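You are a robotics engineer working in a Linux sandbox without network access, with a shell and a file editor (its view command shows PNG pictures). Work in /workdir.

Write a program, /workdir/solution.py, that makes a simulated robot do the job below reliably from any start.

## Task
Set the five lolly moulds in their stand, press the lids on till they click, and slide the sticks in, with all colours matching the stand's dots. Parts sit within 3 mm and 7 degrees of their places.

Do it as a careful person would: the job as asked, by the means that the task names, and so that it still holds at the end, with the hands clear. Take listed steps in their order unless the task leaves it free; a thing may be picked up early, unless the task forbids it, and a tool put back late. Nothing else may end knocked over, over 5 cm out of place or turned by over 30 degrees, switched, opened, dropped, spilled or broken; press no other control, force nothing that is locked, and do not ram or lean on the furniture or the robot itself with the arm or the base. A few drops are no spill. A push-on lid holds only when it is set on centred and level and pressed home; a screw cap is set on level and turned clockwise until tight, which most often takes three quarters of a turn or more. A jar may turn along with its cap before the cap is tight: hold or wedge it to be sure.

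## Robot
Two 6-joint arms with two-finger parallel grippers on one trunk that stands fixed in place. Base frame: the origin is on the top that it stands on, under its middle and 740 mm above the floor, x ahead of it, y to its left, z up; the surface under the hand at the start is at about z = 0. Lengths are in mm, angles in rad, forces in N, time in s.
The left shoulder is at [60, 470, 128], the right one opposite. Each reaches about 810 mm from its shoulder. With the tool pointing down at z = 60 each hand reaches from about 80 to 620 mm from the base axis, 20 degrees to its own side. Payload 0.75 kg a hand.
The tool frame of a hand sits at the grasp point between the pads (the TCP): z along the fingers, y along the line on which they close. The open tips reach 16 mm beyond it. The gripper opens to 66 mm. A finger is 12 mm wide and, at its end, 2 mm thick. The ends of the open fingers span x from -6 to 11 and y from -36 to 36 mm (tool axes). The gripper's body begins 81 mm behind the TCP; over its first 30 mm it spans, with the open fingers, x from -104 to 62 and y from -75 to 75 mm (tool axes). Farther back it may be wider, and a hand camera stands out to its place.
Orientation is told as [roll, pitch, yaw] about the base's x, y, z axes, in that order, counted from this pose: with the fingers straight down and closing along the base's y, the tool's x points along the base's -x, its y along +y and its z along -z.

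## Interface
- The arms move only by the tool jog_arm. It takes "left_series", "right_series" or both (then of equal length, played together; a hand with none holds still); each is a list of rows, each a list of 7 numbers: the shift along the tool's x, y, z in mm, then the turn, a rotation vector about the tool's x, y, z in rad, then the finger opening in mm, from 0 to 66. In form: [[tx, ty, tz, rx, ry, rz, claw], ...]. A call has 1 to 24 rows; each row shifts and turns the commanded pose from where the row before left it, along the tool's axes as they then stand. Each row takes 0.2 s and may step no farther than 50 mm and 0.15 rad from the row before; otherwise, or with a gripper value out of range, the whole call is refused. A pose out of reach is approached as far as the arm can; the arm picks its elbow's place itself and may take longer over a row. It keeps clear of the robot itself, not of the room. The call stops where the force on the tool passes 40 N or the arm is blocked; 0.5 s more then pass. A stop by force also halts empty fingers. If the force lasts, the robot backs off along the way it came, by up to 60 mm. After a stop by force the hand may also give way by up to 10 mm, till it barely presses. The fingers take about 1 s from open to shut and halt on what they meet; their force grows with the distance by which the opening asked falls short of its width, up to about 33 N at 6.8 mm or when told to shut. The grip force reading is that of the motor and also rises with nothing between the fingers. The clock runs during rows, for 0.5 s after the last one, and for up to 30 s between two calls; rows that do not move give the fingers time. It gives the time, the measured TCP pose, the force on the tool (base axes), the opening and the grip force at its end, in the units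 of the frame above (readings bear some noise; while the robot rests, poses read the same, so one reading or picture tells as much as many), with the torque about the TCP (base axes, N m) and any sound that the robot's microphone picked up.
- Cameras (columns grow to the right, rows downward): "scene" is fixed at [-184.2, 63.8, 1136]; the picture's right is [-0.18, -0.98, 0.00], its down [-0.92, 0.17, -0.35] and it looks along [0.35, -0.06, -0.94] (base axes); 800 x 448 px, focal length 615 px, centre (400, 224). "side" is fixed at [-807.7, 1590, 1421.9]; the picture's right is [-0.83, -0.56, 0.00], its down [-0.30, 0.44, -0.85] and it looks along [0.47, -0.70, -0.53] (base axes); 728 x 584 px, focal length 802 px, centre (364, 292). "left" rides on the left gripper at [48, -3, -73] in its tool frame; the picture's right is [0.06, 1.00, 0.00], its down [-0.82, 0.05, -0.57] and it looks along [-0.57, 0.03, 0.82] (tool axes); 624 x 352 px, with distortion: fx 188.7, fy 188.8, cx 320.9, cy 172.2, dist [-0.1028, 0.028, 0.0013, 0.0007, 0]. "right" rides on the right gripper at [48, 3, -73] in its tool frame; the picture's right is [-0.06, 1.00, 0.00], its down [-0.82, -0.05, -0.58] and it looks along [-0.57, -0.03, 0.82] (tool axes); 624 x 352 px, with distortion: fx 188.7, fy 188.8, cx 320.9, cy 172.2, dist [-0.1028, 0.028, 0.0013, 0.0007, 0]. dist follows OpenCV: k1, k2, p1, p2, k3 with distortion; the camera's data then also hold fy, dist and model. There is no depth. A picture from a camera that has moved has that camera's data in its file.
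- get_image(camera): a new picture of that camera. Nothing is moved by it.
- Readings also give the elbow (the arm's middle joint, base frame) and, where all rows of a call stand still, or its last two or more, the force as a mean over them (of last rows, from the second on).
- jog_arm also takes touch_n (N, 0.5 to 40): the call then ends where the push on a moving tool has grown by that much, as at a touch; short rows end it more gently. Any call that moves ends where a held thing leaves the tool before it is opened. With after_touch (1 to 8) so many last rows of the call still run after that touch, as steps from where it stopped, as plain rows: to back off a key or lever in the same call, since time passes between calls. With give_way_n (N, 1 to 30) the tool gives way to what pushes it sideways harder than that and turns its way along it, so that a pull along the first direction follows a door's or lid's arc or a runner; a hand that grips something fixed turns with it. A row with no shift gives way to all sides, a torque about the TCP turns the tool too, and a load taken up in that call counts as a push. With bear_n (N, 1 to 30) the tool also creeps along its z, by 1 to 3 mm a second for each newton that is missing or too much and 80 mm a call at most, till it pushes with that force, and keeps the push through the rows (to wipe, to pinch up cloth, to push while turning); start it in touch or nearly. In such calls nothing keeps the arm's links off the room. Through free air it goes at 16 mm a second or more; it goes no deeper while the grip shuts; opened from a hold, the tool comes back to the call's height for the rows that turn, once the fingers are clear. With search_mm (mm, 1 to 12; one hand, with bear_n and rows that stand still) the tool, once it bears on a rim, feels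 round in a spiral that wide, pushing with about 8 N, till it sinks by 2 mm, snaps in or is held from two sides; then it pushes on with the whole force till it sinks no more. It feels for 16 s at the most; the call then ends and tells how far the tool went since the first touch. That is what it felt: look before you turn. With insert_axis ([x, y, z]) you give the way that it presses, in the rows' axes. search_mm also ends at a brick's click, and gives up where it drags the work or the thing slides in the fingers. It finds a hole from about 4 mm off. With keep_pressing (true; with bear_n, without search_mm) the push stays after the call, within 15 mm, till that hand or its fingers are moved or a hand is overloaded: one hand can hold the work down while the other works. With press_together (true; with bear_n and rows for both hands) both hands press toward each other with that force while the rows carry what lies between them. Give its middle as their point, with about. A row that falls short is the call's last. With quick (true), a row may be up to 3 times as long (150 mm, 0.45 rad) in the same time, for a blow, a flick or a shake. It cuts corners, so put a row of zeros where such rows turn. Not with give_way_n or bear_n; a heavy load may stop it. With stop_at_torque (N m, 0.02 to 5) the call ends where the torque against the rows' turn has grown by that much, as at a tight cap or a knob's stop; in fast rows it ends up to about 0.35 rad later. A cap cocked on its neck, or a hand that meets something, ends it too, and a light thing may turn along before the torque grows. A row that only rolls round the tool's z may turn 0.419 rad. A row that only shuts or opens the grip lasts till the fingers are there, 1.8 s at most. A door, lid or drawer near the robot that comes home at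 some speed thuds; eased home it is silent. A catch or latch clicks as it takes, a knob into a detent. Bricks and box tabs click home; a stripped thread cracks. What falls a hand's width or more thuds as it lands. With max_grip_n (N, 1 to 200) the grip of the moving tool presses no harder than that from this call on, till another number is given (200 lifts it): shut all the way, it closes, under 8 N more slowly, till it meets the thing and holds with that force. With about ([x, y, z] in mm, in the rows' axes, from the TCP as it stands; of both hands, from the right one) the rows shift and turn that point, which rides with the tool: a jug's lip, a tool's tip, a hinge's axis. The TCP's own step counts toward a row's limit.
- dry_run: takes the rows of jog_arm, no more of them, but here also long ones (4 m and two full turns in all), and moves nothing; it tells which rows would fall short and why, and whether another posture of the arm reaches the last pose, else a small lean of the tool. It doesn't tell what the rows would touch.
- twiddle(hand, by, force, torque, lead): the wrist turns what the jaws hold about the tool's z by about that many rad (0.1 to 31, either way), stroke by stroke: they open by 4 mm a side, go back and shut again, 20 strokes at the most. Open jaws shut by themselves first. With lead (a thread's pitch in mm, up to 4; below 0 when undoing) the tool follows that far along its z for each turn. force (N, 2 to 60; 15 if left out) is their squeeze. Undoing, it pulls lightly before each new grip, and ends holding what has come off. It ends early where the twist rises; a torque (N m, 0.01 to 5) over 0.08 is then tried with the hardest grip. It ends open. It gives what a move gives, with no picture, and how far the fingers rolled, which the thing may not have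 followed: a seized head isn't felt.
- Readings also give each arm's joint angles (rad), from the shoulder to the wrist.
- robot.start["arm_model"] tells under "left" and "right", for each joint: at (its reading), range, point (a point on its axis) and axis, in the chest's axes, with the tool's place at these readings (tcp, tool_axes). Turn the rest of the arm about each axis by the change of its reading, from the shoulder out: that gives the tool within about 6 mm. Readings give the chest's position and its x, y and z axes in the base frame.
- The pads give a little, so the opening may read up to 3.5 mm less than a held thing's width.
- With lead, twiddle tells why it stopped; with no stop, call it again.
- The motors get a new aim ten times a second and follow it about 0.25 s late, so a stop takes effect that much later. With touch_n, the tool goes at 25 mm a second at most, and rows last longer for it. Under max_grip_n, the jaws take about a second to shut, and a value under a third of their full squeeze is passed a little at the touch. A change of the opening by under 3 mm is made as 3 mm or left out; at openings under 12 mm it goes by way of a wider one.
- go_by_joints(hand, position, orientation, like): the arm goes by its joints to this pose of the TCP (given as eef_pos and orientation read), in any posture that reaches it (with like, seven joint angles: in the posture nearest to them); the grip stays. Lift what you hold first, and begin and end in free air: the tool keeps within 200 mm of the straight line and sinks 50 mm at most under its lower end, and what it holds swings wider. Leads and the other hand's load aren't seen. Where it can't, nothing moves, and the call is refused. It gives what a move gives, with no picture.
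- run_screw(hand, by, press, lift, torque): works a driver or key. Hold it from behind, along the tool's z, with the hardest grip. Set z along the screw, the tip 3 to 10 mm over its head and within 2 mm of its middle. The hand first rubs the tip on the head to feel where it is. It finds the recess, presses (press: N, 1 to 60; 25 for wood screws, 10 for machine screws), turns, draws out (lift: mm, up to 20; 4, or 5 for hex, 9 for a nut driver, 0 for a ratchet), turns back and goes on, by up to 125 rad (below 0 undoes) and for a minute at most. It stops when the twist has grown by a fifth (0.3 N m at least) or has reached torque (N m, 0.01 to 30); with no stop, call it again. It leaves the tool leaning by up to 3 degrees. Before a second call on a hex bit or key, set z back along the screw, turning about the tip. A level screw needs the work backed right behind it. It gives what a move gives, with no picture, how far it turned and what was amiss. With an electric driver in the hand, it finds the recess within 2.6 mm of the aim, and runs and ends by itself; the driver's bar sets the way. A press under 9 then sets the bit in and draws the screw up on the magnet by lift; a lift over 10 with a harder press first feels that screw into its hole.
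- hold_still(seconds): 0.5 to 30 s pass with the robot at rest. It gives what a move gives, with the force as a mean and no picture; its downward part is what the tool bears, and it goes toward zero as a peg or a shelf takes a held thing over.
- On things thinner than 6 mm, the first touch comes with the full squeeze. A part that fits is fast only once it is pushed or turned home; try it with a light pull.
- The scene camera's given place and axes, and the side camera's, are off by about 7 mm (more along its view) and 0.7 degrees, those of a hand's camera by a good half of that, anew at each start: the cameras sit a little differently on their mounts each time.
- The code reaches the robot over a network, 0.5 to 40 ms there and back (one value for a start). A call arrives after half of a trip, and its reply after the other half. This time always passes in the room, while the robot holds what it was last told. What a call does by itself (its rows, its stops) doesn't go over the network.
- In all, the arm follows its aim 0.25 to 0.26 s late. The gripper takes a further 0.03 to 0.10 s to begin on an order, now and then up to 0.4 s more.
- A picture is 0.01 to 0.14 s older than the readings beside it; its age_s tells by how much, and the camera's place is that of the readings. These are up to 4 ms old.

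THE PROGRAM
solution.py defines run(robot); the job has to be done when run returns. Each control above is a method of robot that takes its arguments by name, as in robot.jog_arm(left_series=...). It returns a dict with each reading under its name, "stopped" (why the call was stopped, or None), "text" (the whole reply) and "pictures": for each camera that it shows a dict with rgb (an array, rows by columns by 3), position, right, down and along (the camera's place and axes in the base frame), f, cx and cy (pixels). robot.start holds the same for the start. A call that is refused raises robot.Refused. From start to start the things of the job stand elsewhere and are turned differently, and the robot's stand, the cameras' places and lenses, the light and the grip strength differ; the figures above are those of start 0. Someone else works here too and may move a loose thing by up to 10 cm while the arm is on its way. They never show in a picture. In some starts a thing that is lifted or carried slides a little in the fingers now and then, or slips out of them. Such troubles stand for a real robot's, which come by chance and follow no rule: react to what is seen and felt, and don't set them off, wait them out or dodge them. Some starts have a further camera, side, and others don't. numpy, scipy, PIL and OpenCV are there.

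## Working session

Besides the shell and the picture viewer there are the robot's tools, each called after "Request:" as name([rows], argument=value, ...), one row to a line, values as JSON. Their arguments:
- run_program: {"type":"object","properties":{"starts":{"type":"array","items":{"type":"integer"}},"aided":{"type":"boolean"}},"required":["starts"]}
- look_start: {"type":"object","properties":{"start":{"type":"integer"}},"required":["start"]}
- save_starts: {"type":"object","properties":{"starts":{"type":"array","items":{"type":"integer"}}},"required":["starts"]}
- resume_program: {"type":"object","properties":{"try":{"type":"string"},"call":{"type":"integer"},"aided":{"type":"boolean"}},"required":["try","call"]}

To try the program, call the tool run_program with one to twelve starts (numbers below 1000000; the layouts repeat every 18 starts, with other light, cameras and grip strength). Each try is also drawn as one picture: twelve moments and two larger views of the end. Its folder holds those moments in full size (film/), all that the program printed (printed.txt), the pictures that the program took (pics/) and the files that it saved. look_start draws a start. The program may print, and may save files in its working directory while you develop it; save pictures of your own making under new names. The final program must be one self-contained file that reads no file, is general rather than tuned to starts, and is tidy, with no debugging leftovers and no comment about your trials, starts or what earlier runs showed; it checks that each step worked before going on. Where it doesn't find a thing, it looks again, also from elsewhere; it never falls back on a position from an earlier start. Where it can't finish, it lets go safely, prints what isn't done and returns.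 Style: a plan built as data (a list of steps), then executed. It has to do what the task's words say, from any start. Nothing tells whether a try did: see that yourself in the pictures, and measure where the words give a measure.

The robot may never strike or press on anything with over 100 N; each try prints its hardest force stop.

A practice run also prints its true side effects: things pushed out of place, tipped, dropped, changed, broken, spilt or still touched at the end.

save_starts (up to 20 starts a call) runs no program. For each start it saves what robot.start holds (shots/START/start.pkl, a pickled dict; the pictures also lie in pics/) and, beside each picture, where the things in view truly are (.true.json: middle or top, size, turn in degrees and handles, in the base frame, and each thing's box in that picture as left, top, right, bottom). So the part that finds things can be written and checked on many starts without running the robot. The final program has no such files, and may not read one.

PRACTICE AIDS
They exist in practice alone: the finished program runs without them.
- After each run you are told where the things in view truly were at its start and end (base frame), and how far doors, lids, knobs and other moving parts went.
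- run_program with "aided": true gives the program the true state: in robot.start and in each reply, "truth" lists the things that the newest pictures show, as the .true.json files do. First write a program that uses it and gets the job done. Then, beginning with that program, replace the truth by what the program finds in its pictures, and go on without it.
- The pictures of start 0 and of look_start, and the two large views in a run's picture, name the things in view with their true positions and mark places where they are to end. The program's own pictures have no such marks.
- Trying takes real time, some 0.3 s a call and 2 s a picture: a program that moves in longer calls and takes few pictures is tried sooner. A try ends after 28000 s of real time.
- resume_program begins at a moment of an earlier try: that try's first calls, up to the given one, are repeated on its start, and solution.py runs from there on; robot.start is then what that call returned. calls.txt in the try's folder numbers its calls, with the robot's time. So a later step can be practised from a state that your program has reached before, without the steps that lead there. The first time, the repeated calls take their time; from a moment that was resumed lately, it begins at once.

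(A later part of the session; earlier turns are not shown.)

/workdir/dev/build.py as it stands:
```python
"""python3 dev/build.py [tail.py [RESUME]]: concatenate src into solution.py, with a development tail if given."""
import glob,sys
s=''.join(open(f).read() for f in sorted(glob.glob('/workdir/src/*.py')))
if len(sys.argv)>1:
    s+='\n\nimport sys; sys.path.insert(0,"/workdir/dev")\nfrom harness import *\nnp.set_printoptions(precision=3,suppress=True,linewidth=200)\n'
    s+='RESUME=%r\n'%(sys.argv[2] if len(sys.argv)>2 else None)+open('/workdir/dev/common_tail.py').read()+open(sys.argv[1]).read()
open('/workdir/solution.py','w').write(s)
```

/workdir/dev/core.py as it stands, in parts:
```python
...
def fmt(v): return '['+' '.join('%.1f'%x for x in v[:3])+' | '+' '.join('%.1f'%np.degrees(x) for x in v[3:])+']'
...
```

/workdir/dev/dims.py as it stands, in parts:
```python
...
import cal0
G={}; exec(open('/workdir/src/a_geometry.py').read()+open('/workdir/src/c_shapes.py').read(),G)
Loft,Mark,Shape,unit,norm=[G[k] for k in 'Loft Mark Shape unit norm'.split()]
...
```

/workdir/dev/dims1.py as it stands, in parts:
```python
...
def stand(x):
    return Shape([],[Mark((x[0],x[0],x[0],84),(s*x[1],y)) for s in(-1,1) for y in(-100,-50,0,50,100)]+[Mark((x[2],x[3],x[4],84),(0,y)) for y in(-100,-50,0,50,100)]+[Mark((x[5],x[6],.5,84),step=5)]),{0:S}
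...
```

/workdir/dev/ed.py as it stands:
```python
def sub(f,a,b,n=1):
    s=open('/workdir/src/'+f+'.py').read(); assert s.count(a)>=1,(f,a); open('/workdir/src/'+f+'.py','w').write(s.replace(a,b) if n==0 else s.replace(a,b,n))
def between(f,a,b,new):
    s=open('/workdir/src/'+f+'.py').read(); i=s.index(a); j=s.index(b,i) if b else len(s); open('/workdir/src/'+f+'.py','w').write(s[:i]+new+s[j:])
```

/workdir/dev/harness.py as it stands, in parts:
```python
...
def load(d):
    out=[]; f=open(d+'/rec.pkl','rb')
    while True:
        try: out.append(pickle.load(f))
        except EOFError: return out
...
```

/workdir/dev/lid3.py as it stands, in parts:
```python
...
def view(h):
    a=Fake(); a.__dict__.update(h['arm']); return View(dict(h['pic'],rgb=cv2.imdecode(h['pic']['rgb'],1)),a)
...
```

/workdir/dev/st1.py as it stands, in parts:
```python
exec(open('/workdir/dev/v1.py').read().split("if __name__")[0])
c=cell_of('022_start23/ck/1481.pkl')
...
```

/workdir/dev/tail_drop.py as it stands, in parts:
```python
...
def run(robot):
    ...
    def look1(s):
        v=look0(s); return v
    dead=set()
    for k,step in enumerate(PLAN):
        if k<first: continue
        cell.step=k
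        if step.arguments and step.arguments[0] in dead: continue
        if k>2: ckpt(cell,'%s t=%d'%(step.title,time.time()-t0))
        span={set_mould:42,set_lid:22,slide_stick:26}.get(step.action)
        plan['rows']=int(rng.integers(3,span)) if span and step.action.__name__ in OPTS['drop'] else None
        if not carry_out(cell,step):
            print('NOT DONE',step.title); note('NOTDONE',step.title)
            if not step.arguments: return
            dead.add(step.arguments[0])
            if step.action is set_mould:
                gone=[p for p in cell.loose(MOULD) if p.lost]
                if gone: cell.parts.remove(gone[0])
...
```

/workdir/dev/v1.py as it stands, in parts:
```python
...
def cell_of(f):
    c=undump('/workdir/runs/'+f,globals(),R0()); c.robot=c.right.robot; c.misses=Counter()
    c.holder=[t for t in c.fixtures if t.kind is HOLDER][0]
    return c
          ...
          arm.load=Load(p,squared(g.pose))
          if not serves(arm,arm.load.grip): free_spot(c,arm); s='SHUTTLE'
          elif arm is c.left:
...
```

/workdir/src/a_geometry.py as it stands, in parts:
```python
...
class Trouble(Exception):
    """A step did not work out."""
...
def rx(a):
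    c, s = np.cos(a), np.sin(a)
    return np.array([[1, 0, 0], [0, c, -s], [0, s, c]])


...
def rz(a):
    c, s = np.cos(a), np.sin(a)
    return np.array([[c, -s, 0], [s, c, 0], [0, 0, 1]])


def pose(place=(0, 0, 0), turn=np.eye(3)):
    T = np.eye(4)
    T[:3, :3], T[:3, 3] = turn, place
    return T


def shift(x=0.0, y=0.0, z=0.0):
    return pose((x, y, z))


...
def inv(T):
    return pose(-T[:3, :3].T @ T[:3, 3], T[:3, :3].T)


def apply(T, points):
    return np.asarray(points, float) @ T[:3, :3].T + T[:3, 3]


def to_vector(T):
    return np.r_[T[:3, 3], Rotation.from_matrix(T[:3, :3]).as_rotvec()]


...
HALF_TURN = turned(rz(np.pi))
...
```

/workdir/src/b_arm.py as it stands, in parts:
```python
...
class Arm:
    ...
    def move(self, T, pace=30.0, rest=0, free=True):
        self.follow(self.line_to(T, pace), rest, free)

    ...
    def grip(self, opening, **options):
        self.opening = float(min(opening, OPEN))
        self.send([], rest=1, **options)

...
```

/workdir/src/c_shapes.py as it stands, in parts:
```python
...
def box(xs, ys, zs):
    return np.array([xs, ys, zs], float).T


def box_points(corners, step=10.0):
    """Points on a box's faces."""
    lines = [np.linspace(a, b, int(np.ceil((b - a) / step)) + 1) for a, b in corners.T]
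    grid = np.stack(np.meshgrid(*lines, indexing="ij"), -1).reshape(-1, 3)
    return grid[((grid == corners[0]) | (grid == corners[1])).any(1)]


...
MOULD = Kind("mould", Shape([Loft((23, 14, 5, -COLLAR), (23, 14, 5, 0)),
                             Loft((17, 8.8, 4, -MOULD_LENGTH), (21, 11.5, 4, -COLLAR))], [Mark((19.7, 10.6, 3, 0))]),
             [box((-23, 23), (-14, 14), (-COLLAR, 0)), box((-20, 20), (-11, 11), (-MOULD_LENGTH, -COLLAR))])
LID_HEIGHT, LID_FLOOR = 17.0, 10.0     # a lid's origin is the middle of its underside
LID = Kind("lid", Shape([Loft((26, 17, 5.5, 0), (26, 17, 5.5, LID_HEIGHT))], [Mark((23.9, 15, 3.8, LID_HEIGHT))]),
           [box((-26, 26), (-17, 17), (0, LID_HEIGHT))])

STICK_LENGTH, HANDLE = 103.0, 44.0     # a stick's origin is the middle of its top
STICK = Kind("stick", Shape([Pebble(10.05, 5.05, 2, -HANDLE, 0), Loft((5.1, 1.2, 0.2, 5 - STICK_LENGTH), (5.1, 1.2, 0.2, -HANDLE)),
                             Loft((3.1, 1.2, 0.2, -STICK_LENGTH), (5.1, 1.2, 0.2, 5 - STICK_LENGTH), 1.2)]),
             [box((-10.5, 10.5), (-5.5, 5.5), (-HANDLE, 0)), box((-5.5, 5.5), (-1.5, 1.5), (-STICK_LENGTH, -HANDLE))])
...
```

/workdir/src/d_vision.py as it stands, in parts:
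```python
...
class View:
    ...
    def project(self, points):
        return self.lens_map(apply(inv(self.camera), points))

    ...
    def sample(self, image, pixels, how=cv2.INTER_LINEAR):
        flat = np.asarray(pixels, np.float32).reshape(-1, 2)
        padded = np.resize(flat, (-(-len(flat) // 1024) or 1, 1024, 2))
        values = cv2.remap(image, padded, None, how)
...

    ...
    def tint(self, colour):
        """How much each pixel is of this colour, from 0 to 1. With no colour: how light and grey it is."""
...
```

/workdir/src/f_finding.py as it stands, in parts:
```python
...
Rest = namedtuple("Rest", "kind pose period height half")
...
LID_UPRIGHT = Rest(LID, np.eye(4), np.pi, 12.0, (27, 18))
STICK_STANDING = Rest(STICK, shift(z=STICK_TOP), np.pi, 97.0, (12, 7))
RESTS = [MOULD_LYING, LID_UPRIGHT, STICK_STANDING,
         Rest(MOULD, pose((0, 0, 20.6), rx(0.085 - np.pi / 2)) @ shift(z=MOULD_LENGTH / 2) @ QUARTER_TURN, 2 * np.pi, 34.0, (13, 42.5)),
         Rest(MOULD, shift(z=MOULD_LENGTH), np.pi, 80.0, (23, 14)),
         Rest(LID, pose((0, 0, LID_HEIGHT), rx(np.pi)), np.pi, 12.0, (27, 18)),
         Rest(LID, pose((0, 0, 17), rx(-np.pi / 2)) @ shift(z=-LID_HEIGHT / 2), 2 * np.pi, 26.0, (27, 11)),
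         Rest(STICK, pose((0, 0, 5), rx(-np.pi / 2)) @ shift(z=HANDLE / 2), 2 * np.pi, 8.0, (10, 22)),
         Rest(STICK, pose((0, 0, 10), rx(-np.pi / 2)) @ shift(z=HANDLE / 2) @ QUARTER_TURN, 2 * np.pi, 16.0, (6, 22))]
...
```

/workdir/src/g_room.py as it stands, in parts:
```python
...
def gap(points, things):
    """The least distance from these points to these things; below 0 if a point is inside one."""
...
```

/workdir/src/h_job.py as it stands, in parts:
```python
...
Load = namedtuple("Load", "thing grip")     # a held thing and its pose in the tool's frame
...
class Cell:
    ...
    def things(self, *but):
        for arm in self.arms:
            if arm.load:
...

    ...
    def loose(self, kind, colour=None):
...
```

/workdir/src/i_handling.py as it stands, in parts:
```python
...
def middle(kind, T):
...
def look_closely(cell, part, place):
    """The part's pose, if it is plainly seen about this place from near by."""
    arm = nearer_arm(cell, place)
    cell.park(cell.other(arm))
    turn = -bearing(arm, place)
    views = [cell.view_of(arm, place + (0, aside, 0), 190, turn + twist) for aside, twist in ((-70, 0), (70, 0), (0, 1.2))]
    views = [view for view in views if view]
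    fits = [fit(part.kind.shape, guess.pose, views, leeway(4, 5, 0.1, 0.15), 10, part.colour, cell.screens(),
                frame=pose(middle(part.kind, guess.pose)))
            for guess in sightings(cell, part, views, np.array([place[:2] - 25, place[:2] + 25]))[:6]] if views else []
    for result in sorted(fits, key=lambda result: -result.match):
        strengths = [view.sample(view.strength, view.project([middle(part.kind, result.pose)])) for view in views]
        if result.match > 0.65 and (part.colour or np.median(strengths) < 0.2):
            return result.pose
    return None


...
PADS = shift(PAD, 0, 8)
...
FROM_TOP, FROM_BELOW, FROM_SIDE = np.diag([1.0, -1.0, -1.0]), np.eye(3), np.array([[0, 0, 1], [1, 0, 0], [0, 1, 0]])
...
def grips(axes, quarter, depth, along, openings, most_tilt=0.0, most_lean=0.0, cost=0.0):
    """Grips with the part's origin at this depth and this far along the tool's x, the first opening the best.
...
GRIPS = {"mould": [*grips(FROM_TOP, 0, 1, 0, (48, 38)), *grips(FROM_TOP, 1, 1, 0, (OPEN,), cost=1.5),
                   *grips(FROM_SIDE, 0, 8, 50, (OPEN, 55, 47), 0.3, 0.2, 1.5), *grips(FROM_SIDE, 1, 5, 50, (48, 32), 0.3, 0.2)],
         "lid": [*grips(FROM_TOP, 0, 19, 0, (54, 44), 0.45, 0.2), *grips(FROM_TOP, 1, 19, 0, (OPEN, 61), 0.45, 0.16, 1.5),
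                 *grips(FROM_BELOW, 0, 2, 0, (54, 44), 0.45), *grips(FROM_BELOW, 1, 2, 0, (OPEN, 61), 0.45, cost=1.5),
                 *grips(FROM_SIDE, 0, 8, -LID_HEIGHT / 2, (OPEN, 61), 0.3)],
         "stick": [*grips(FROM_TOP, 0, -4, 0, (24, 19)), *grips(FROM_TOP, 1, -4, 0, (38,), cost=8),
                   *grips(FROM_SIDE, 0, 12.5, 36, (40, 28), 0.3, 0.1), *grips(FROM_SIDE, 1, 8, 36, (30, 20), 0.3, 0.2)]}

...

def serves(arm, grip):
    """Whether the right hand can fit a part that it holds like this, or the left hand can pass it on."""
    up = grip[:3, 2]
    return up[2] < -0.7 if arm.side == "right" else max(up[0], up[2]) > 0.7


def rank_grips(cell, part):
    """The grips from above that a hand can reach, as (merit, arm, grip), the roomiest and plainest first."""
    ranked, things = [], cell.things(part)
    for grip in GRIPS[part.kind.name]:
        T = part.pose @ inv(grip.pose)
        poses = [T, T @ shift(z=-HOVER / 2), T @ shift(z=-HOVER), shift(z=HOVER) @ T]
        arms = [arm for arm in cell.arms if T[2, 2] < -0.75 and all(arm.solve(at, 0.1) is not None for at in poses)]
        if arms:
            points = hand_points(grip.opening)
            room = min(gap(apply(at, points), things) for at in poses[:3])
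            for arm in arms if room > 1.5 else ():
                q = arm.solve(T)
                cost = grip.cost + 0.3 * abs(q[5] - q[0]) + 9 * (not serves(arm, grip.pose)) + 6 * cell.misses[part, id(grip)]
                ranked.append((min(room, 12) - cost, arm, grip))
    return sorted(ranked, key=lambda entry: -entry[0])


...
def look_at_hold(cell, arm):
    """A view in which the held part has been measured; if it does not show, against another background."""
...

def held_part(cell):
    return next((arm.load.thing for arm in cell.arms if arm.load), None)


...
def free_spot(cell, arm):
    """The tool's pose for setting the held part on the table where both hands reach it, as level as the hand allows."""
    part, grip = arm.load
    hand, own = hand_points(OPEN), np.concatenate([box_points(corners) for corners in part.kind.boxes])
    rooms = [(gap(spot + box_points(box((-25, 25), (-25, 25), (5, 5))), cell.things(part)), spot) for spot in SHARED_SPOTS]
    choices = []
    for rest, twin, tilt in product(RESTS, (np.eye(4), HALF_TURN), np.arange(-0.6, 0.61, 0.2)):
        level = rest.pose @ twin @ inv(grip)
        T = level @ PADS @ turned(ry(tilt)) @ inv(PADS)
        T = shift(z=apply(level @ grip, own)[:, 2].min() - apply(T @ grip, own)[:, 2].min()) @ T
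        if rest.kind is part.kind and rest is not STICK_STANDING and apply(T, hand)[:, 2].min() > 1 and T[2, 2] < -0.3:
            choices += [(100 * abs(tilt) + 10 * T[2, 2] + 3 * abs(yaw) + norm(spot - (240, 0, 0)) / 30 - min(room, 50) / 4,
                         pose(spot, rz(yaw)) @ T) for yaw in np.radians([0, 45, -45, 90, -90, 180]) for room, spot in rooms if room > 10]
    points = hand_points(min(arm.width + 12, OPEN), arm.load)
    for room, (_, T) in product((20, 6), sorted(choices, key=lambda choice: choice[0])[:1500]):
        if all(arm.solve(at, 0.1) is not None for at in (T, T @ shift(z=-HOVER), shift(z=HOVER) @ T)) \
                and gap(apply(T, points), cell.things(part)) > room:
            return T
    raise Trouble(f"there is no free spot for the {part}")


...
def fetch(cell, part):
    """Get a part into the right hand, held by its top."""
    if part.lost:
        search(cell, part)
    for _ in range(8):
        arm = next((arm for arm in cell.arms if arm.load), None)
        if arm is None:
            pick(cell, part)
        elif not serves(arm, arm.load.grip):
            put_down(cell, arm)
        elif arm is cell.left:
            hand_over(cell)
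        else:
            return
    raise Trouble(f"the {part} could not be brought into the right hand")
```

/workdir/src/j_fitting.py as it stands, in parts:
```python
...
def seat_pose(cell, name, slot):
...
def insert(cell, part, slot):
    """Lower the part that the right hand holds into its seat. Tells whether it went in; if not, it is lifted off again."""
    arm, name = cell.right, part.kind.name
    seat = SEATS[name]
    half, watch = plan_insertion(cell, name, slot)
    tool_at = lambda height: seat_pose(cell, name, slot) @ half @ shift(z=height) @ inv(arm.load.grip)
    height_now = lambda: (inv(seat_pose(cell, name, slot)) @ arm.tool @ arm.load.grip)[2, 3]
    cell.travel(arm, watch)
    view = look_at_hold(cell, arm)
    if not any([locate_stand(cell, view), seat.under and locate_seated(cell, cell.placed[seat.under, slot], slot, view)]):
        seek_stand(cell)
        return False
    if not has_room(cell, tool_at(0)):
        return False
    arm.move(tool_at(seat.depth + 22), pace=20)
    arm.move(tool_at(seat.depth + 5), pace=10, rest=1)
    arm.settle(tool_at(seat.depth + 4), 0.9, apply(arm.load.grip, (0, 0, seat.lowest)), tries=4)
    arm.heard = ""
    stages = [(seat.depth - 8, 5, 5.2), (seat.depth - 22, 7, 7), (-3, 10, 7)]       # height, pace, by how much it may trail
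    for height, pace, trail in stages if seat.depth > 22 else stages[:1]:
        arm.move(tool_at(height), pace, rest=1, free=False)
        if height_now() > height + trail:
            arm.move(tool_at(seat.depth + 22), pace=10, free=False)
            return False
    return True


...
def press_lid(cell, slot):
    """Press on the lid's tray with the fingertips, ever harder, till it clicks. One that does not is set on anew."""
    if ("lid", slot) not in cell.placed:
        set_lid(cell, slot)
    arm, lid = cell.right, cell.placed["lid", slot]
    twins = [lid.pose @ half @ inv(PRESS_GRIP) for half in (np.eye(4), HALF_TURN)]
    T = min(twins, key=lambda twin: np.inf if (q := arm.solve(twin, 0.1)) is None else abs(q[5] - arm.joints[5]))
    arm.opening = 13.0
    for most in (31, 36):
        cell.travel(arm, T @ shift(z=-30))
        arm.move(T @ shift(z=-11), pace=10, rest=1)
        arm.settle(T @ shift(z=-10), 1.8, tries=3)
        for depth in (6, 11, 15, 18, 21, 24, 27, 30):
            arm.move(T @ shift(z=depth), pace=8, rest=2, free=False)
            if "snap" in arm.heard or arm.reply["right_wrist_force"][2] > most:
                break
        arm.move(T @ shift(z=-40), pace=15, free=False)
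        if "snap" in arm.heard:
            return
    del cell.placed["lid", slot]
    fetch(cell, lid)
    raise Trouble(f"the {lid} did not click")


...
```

View /tmp/a.png

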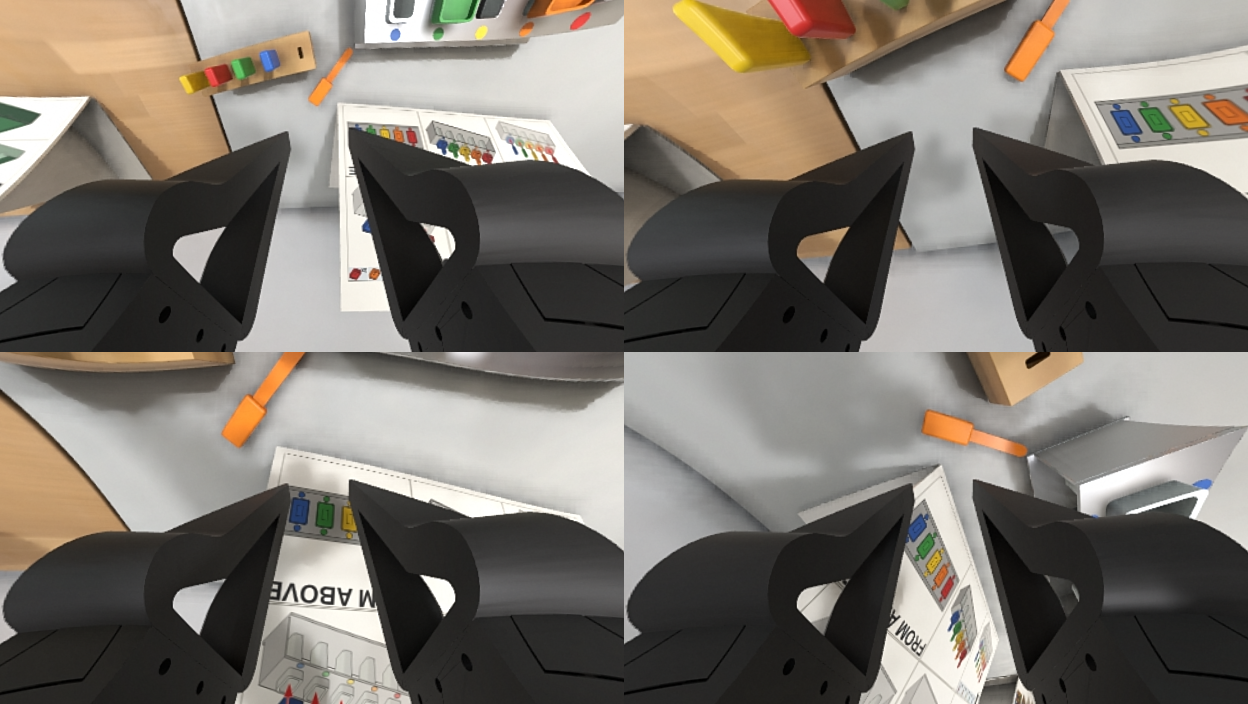

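```bash
cd /workdir; cat runs/02*/log.txt | grep SOUND | cut -d' ' -f2- | sort | uniq -c; python3 - <<'EOF'
exec(open('/workdir/dev/ed.py').read())
# lid: one rest for either side up in the search
sub('src/f_finding.py','''         Rest(LID, pose((0, 0, LID_HEIGHT), rx(np.pi)), np.pi, 12.0, (27, 18)),
         Rest(LID, pose((0, 0, 17), rx(-np.pi / 2)) @ shift(z=-LID_HEIGHT / 2), 2 * np.pi, 26.0, (27, 11)),
''','''         Rest(LID, pose((0, 0, 17), rx(-np.pi / 2)) @ shift(z=-LID_HEIGHT / 2), 2 * np.pi, 26.0, (27, 11)),
''')
sub('src/f_finding.py','''STICK_STANDING = Rest(''','''LID_UPSIDE_DOWN = LID_UPRIGHT._replace(pose=LID_FLIP)       # from afar it passes for an upright one
STICK_STANDING = Rest(''')
sub('src/c_shapes.py','''           [box((-26, 26), (-17, 17), (0, LID_HEIGHT))])
''','''           [box((-26, 26), (-17, 17), (0, LID_HEIGHT))])
LID_FLIP = pose((0, 0, LID_HEIGHT), rx(np.pi))
SLIT = box_points(box((-5, 5), (-1, 1), (6, 6)), 0.5)
''')
sub('src/i_handling.py','product(RESTS, (np.eye(4), HALF_TURN)','product(RESTS + [LID_UPSIDE_DOWN], (np.eye(4), HALF_TURN)')
sub('src/i_handling.py','''def held_part(cell):''','''def is_flipped(lid, T, view):
    """Whether a lid is the other way up than this pose says: its slit lies nearer to its underside than to its top."""
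    as_told, flipped = (view.sample(view.tint(lid.colour), view.project(apply(way, SLIT))).mean() for way in (T, T @ LID_FLIP))
    return as_told > flipped + 0.05


def held_part(cell):''')
sub('src/j_fitting.py','''    view = look_at_hold(cell, arm)
''','''    view = look_at_hold(cell, arm)
    if part.kind is LID and is_flipped(part, view.tool @ arm.load.grip, view):
        arm.load = Load(part, arm.load.grip @ LID_FLIP)
        raise Trouble(f"the {part} is upside down")
''')
sub('src/j_fitting.py','''    arm.heard = ""
    stages''','''    stages''')
sub('src/j_fitting.py','''        if height_now() > height + trail:''','''        if height_now() > height + trail and "snap" not in arm.heard:''')
sub('src/j_fitting.py','''        for depth in (6, 11, 15, 18, 21, 24, 27, 30):
            arm.move(T @ shift(z=depth), pace=8, rest=2, free=False)
            if "snap" in arm.heard or arm.reply["right_wrist_force"][2] > most:
                break
        arm.move(T @ shift(z=-40), pace=15, free=False)
        if "snap" in arm.heard:
            return
''','''        with suppress(Trouble):     # a stop by force only ends the pressing
            for depth in (6, 11, 15, 18, 21, 24, 27, 30):
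                arm.move(T @ shift(z=depth), pace=8, rest=2, free=False)
                if "snap" in arm.heard or arm.reply["right_wrist_force"][2] > most:
                    break
        arm.move(T @ shift(z=-40), pace=15, free=False)
        if "snap" in arm.heard:
            arm.heard = ""
            return
''')
sub('src/h_job.py','result.match > 0.65 and','result.match > 0.71 and')
sub('src/i_handling.py','''                   *grips(FROM_SIDE, 0, 12.5, 36, (40, 28), 0.3, 0.1), *grips(FROM_SIDE, 1, 8, 36, (30, 20), 0.3, 0.2)]}''',
'''                   *[grip for along in (36, 22, 8) for grip in grips(FROM_SIDE, 0, 12.5, along, (40, 28), 0.6, 0.14)],
                   *[grip for along in (36, 12) for grip in grips(FROM_SIDE, 1, 8, along, (30, 20), 0.6, 0.3)]]}''')
sub('src/i_handling.py','''def serves(arm, grip):
    """Whether the right hand can fit a part that it holds like this, or the left hand can pass it on."""
    up = grip[:3, 2]
    return up[2] < -0.7 if arm.side == "right" else max(up[0], up[2]) > 0.7
''','''def serves(arm, part, grip):
    """Whether the right hand can fit a part that it holds like this, or the left hand leaves its top free for passing it on."""
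    up, below_top = grip[:3, 2], -(inv(grip) @ PADS)[2, 3]
    if arm.side == "right":
        return up[2] < -0.7 and below_top < 22
    return max(up[0], up[2]) > 0.7 and (part.kind is LID or below_top > 29)
''')
s=open('src/i_handling.py').read()
s=s.replace('serves(arm, grip.pose)','serves(arm, part, grip.pose)').replace('serves(arm, arm.load.grip)','serves(arm, *arm.load)')
open('src/i_handling.py','w').write(s)
s=open('dev/v1.py').read().replace('serves(arm,arm.load.grip)','serves(arm,*arm.load)'); open('dev/v1.py','w').write(s)
EOF
cat > dev/cov.py <<'EOF'
exec(open('/workdir/dev/v1.py').read().split("if __name__")[0])
c=cell_of('022_start23/ck/1481.pkl'); p=c.loose(STICK,'orange')[0]; t=time.time(); r=rank_grips(c,p); print(len(r),time.time()-t,[(round(m,1),a.side,fmt(to_vector(g.pose))) for m,a,g in r[:3]])
rng=np.random.default_rng(0)
for f in ['018_start%d'%k for k in (2,10,11,12,13,14,15,16)]:
    c=cell_of(f+'/ck/64.pkl')
    for kind in (MOULD,LID,STICK):
        for slot in range(5):
            p=[p for p in c.parts if p.kind is kind and p not in c.placed.values() and (kind is MOULD or p.colour==c.colours[slot])][0]
            if kind is not MOULD and slot in(1,3):
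                home=p.pose; seat=seat_pose(c,kind.name,slot); rest=LID_UPRIGHT if kind is LID else RESTS[-2]; res=[]
                while len(res)<6:
                    xy=home[:3,3]+(seat[:3,3]-home[:3,3])*rng.random()+rng.normal(0,55,3); p.pose=pose(xy*[1,1,0],rz(rng.random()*6.28))@rest.pose
                    if gap(apply(p.pose,np.concatenate([box_points(b) for b in kind.boxes])),c.things(p))<0: continue
                    r=rank_grips(c,p); res.append('ok' if r else 'NO%s'%xy[:2].round())
                print(f,kind.name,res)
            p.pose=seat_pose(c,kind.name,slot); c.placed[kind.name,slot]=p
EOF
time python3 dev/cov.py
```

```text
     35 SOUND heard: snap
      6 SOUND heard: thud
0 0.7174742221832275 []
018_start2 lid ['ok', 'ok', 'ok', 'ok', 'ok', 'ok']
018_start2 lid ['ok', 'NO[ 388. -169.]', 'ok', 'ok', 'ok', 'ok']
018_start2 stick ['ok', 'ok', 'ok', 'ok', 'ok', 'ok']
018_start2 stick ['NO[ 450. -260.]', 'ok', 'ok', 'ok', 'ok', 'ok']
018_start10 lid ['ok', 'ok', 'ok', 'ok', 'ok', 'ok']
018_start10 lid ['ok', 'ok', 'ok', 'ok', 'ok', 'ok']
018_start10 stick ['ok', 'NO[ 370. -249.]', 'ok', 'NO[ 352. -419.]', 'ok', 'ok']
018_start10 stick ['NO[ 237. -403.]', 'ok', 'NO[ 431. -381.]', 'NO[ 264. -427.]', 'ok', 'ok']
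018_start11 lid ['ok', 'ok', 'ok', 'ok', 'ok', 'ok']
018_start11 lid ['ok', 'ok', 'ok', 'ok', 'ok', 'ok']
018_start11 stick ['ok', 'ok', 'NO[ 381. -387.]', 'ok', 'NO[ 369. -284.]', 'ok']
018_start11 stick ['ok', 'ok', 'ok', 'NO[ 360. -385.]', 'ok', 'ok']
018_start12 lid ['ok', 'ok', 'ok', 'ok', 'ok', 'ok']
018_start12 lid ['ok', 'ok', 'ok', 'ok', 'ok', 'ok']
018_start12 stick ['ok', 'NO[ 298. -187.]', 'ok', 'ok', 'NO[ 450. -263.]', 'NO[ 302. -241.]']
018_start12 stick ['NO[ 516. -336.]', 'NO[ 397. -364.]', 'ok', 'ok', 'ok', 'NO[ 367. -342.]']
018_start13 lid ['ok', 'ok', 'ok', 'ok', 'ok', 'ok']
018_start13 lid ['ok', 'ok', 'ok', 'ok', 'ok', 'ok']
018_start13 stick ['ok', 'ok', 'ok', 'NO[ 448. -227.]', 'ok', 'ok']
018_start13 stick ['ok', 'NO[ 427. -155.]', 'ok', 'ok', 'NO[ 424. -304.]', 'NO[ 538. -298.]']
018_start14 lid ['ok', 'ok', 'ok', 'ok', 'ok', 'ok']
018_start14 lid ['ok', 'ok', 'ok', 'ok', 'ok', 'ok']
018_start14 stick ['ok', 'ok', 'ok', 'ok', 'ok', 'ok']
018_start14 stick ['NO[ 424. -320.]', 'NO[ 430. -224.]', 'ok', 'NO[ 320. -313.]', 'NO[ 446. -384.]', 'ok']
018_start15 lid ['ok', 'ok', 'ok', 'ok', 'ok', 'ok']
018_start15 lid ['ok', 'ok', 'ok', 'ok', 'ok', 'ok']
018_start15 stick ['NO[ 380. -257.]', 'ok', 'ok', 'NO[ 366. -389.]', 'NO[ 375. -271.]', 'NO[ 366. -412.]']
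018_start15 stick ['NO[ 301. -424.]', 'ok', 'ok', 'ok', 'ok', 'ok']
018_start16 lid ['ok', 'ok', 'ok', 'ok', 'ok', 'ok']
018_start16 lid ['ok', 'ok', 'ok', 'ok', 'ok', 'ok']
018_start16 stick ['ok', 'ok', 'NO[ 300. -207.]', 'ok', 'ok', 'NO[ 427. -168.]']
018_start16 stick ['ok', 'ok', 'ok', 'NO[ 354. -474.]', 'ok', 'ok']Traceback (most recent call last):
  File "<stdin>", line 3, in <module>
  File "<string>", line 2, in sub
FileNotFoundError: [Errno 2] No such file or directory: '/workdir/src/src/f_finding.py.py'

real	3m40.288s
user	3m40.367s
sys	0m0.048s
```

```bash
cd /workdir; cat dev/ed.py; grep -c "LID_FLIP" src/*.py; python3 - <<'EOF'
exec(open('/workdir/dev/ed.py').read())
sub('f_finding','''         Rest(LID, pose((0, 0, LID_HEIGHT), rx(np.pi)), np.pi, 12.0, (27, 18)),
''','')
sub('f_finding','''STICK_STANDING = Rest(''','''LID_UPSIDE_DOWN = LID_UPRIGHT._replace(pose=LID_FLIP)       # from afar it passes for an upright one
STICK_STANDING = Rest(''')
sub('c_shapes','''           [box((-26, 26), (-17, 17), (0, LID_HEIGHT))])
''','''           [box((-26, 26), (-17, 17), (0, LID_HEIGHT))])
LID_FLIP = pose((0, 0, LID_HEIGHT), rx(np.pi))
SLIT = box_points(box((-5, 5), (-1, 1), (6, 6)), 0.5)
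''')
sub('i_handling','product(RESTS, (np.eye(4), HALF_TURN)','product(RESTS + [LID_UPSIDE_DOWN], (np.eye(4), HALF_TURN)')
sub('i_handling','''def held_part(cell):''','''def is_flipped(lid, T, view):
    """Whether a lid is the other way up than this pose says: its slit lies nearer to its underside than to its top."""
    as_told, flipped = (view.sample(view.tint(lid.colour), view.project(apply(way, SLIT))).mean() for way in (T, T @ LID_FLIP))
    return as_told > flipped + 0.05


def held_part(cell):''')
sub('j_fitting','''    view = look_at_hold(cell, arm)
''','''    view = look_at_hold(cell, arm)
    if part.kind is LID and is_flipped(part, view.tool @ arm.load.grip, view):
        arm.load = Load(part, arm.load.grip @ LID_FLIP)
        raise Trouble(f"the {part} is upside down")
''')
sub('j_fitting','''    arm.heard = ""
    stages''','''    stages''')
sub('j_fitting','''        if height_now() > height + trail:''','''        if height_now() > height + trail and "snap" not in arm.heard:''')
sub('j_fitting','''        for depth in (6, 11, 15, 18, 21, 24, 27, 30):
            arm.move(T @ shift(z=depth), pace=8, rest=2, free=False)
            if "snap" in arm.heard or arm.reply["right_wrist_force"][2] > most:
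                break
        arm.move(T @ shift(z=-40), pace=15, free=False)
        if "snap" in arm.heard:
            return
''','''        with suppress(Trouble):     # a stop by force only ends the pressing
            for depth in (6, 11, 15, 18, 21, 24, 27, 30):
                arm.move(T @ shift(z=depth), pace=8, rest=2, free=False)
                if "snap" in arm.heard or arm.reply["right_wrist_force"][2] > most:
                    break
        arm.move(T @ shift(z=-40), pace=15, free=False)
        if "snap" in arm.heard:
            arm.heard = ""
            return
''')
sub('h_job','result.match > 0.65 and','result.match > 0.71 and')
sub('i_handling','''                   *grips(FROM_SIDE, 0, 12.5, 36, (40, 28), 0.3, 0.1), *grips(FROM_SIDE, 1, 8, 36, (30, 20), 0.3, 0.2)]}''',
'''                   *[grip for along in (36, 22, 8) for grip in grips(FROM_SIDE, 0, 12.5, along, (40, 28), 0.6, 0.14)],
                   *[grip for along in (36, 12) for grip in grips(FROM_SIDE, 1, 8, along, (30, 20), 0.6, 0.3)]]}''')
sub('i_handling','''def serves(arm, grip):
    """Whether the right hand can fit a part that it holds like this, or the left hand can pass it on."""
    up = grip[:3, 2]
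    return up[2] < -0.7 if arm.side == "right" else max(up[0], up[2]) > 0.7
''','''def serves(arm, part, grip):
    """Whether the right hand can fit a part that it holds like this, or the left hand leaves its top free for passing it on."""
    up, below_top = grip[:3, 2], -(inv(grip) @ PADS)[2, 3]
    if arm.side == "right":
        return up[2] < -0.7 and below_top < 22
    return max(up[0], up[2]) > 0.7 and (part.kind is LID or below_top > 27)
''')
s=open('src/i_handling.py').read()
s=s.replace('serves(arm, grip.pose)','serves(arm, part, grip.pose)').replace('serves(arm, arm.load.grip)','serves(arm, *arm.load)')
open('src/i_handling.py','w').write(s)
s=open('dev/v1.py').read().replace('serves(arm,arm.load.grip)','serves(arm,*arm.load)'); open('dev/v1.py','w').write(s)
EOF
cat > dev/cov2.py <<'EOF'
exec(open('/workdir/dev/v1.py').read().split("if __name__")[0])
c=cell_of('022_start23/ck/1481.pkl'); p=c.loose(STICK,'orange')[0]; t=time.time(); r=rank_grips(c,p); print(len(GRIPS['stick']),len(r),time.time()-t,[(round(m,1),a.side,fmt(to_vector(g.pose))) for m,a,g in r[:3]])
for k in GRIPS: print(k,sorted({round(-(inv(g.pose)@PADS)[2,3]) for g in GRIPS[k]}))
EOF
timeout 200 python3 dev/cov2.py
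```

```text
def sub(f,a,b,n=1):
    s=open('/workdir/src/'+f+'.py').read(); assert s.count(a)>=1,(f,a); open('/workdir/src/'+f+'.py','w').write(s.replace(a,b) if n==0 else s.replace(a,b,n))
def between(f,a,b,new):
    s=open('/workdir/src/'+f+'.py').read(); i=s.index(a); j=s.index(b,i) if b else len(s); open('/workdir/src/'+f+'.py','w').write(s[:i]+new+s[j:])
src/a_geometry.py:0
src/b_arm.py:0
src/c_shapes.py:0
src/d_vision.py:0
src/e_stand.py:0
src/f_finding.py:0
src/g_room.py:0
src/h_job.py:0
src/i_handling.py:0
src/j_fitting.py:0
src/z_run.py:0
566 0 0.6855742931365967 []
mould [7, 48, 49, 50, 51, 52]
lid [-16, -15, -14, -13, -12, -11, -9, -8, -6, -5, -4, -3]
stick [12, 34, 35, 36, 37, 38]Traceback (most recent call last):
  File "<stdin>", line 45, in <module>
  File "<string>", line 2, in sub
AssertionError: ('h_job', 'result.match > 0.65 and')
```

```bash
cd /workdir; grep -n "0.65" src/*.py; python3 - <<'EOF'
exec(open('/workdir/dev/ed.py').read())
sub('i_handling','result.match > 0.65 and','result.match > 0.71 and')
sub('i_handling','''                   *grips(FROM_SIDE, 0, 12.5, 36, (40, 28), 0.3, 0.1), *grips(FROM_SIDE, 1, 8, 36, (30, 20), 0.3, 0.2)]}''',
'''                   *[grip for along in (36, 22, 8) for grip in grips(FROM_SIDE, 0, 12.5, along, (40, 28), 0.6, 0.14)],
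                   *[grip for along in (36, 12) for grip in grips(FROM_SIDE, 1, 8, along, (30, 20), 0.6, 0.3)]]}''')
sub('i_handling','''def serves(arm, grip):
    """Whether the right hand can fit a part that it holds like this, or the left hand can pass it on."""
    up = grip[:3, 2]
    return up[2] < -0.7 if arm.side == "right" else max(up[0], up[2]) > 0.7
''','''def serves(arm, part, grip):
    """Whether the right hand can fit a part that it holds like this, or the left hand leaves its top free for passing it on."""
    up, below_top = grip[:3, 2], -(inv(grip) @ PADS)[2, 3]
    if arm.side == "right":
        return up[2] < -0.7
    return max(up[0], up[2]) > 0.7 and (part.kind is LID or below_top > 27)
''')
s=open('src/i_handling.py').read()
s=s.replace('serves(arm, grip.pose)','serves(arm, part, grip.pose)').replace('serves(arm, arm.load.grip)','serves(arm, *arm.load)')
open('src/i_handling.py','w').write(s)
s=open('dev/v1.py').read().replace('serves(arm,arm.load.grip)','serves(arm,*arm.load)'); open('dev/v1.py','w').write(s)
EOF
timeout 200 python3 dev/cov2.py
```

```text
src/i_handling.py:43:        if result.match > 0.65 and (part.colour or np.median(strengths) < 0.2):
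1406 21 2.1663427352905273 [(np.float64(-12.7), 'right', '[-4.3 0.2 14.4 | 83.4 -74.3 -70.0]'), (np.float64(-13.5), 'right', '[-3.1 0.6 13.9 | 99.1 -92.1 -57.1]'), (np.float64(-13.6), 'right', '[39.5 0.0 14.1 | 75.1 65.3 75.1]')]
mould [7, 48, 49, 50, 51, 52]
lid [-16, -15, -14, -13, -12, -11, -9, -8, -6, -5, -4, -3]
stick [2, 3, 4, 5, 6, 7, 8, 9, 10, 11, 12, 13, 14, 15, 16, 17, 18, 19, 20, 21, 22, 23, 24, 25, 26, 27, 28, 30, 31, 32, 33, 34, 35, 36, 37, 38, 39, 40, 41, 42]
```

```bash
cd /workdir; python3 - <<'EOF'
exec(open('/workdir/dev/ed.py').read())
sub('i_handling','''    return max(up[0], up[2]) > 0.7 and (part.kind is LID or below_top > 27)''','''    return max(up[0], up[2]) > 0.7 and up[2] > -0.35 and (part.kind is LID or below_top > 27)''')
s=open('dev/cov.py').read()
s=s.replace("c=cell_of('022_start23/ck/1481.pkl'); p=c.loose(STICK,'orange')[0]; t=time.time(); r=rank_grips(c,p); print(len(r),time.time()-t,[(round(m,1),a.side,fmt(to_vector(g.pose))) for m,a,g in r[:3]])\n","")
s=s.replace("if kind is not MOULD and slot in(1,3)","if kind is STICK and slot in(1,3)").replace("print(f,kind.name,res)","print(f,kind.name,res,flush=True)")
s=s.replace("res.append('ok' if r else 'NO%s'%xy[:2].round())","res.append('ok' if r else 'NO%s gap %d %s'%((xy[:2]-c.stand.pose[:2,3]).round(),gap(middle(kind,p.pose)[None],c.things(p)),p.pose[:2,2].round(1)))")
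open('dev/cov.py','w').write(s)
EOF
nohup python3 dev/cov.py > /tmp/cov.txt 2>&1 &
grep "ckpt slide stick 1" runs/021_start19/log.txt runs/021_start21/log.txt runs/020_start17/log.txt; sed -i 's/^OPTS=.*/OPTS=dict(drop=("slide_stick",))/' dev/tail_drop.py; sed -i 's/slide_stick:26/slide_stick:13/' dev/tail_drop.py; tail -3 dev/tail_drop.py
```

```text
runs/021_start19/log.txt:456 == ckpt slide stick 1 in t=532
runs/021_start21/log.txt:468 == ckpt slide stick 1 in t=535
runs/020_start17/log.txt:465 == ckpt slide stick 1 in t=558
        if step.title==OPTS.get('until'): break
    print('END',dead)
OPTS=dict(drop=("slide_stick",))
```

```bash
cd /workdir; python3 dev/build.py dev/tail_drop.py 021_start19/ck/456.pkl; python3 -m py_compile solution.py && echo ok
```

```text
ok
```

Request:
resume_program(try="021_start19", call=456)

```text
start 19: the program ran to its end; ended at 979 s after 372 calls; force stops 0; side effects: none; picture: runs/023_start19/film.png
truly, at the start (base frame, mm): lolly mould middle [113.0, -11.0, 12.0], turned 102.0 degrees; lolly stick middle [442.0, -526.0, 58.0], turned -92.0 degrees; lolly mould middle [301.0, -6.0, 12.0], turned 97.0 degrees; lolly stick middle [445.0, -424.0, 58.0], turned -92.0 degrees; lolly mould middle [416.0, 24.0, 12.0], turned 110.0 degrees; lolly stick middle [441.0, -559.0, 58.0], turned -92.0 degrees; lolly mould middle [242.0, 122.0, 12.0], turned 54.0 degrees; lolly stick middle [443.0, -492.0, 58.0], turned -92.0 degrees; lolly mould middle [357.0, 137.0, 12.0], turned 116.0 degrees; lolly stick middle [444.0, -458.0, 58.0], turned -92.0 degrees; mould lid middle [184.0, -184.0, 9.0], turned -67.0 degrees; mould lid middle [411.0, -301.0, 9.0], turned 139.0 degrees; mould lid middle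 [428.0, -150.0, 9.0], turned -109.0 degrees; mould lid middle [363.0, -496.0, 9.0], turned 137.0 degrees; mould lid middle [262.0, -496.0, 9.0], turned 142.0 degrees; ice block middle [420.0, 560.0, 44.0], turned -90.0 degrees
truly, at the end (base frame, mm): lolly mould middle [306.0, -114.0, 57.0], turned 90.0 degrees; lolly stick middle [306.0, -114.0, 98.0], turned -91.0 degrees; lolly mould middle [305.0, -165.0, 57.0], turned 90.0 degrees; lolly stick middle [393.0, -206.0, 6.0], turned -116.0 degrees; lolly mould middle [306.0, -216.0, 57.0], turned 90.0 degrees; lolly stick middle [306.0, -216.0, 98.0], turned -90.0 degrees; lolly mould middle [306.0, -265.0, 57.0], turned 90.0 degrees; lolly stick middle [306.0, -265.0, 98.0], turned 89.0 degrees; lolly mould middle [305.0, -315.0, 57.0], turned 90.0 degrees; lolly stick middle [306.0, -315.0, 98.0], turned -91.0 degrees; mould lid middle [306.0, -114.0, 103.0], turned 90.0 degrees; mould lid middle [305.0, -165.0, 103.0], turned 90.0 degrees; mould lid middle [306.0, -216.0, 103.0], turned -90.0 degrees; mould lid middle [306.0, -265.0, 103.0], turned -90.0 degrees; mould lid middle [305.0, -315.0, 103.0], turned 90.0 degrees; short divider middle [349.0, 325.0, 35.0], turned -90.0 degrees
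slide stick 1 in: the held thing left the fingers
slide stick 2 in: the held thing left the fingers
slide stick 2 in: there is no way to grip the orange stick
slide stick 2 in: there is no way to grip the orange stick
slide stick 2 in: there is no way to grip the orange stick
NOT DONE slide stick 2 in
slide stick 3 in: the held thing left the fingers
slide stick 4 in: the held thing left the fingers
slide stick 4 in: the green stick is not where it was
slide stick 5 in: the held thing left the fingers
END {1}
```

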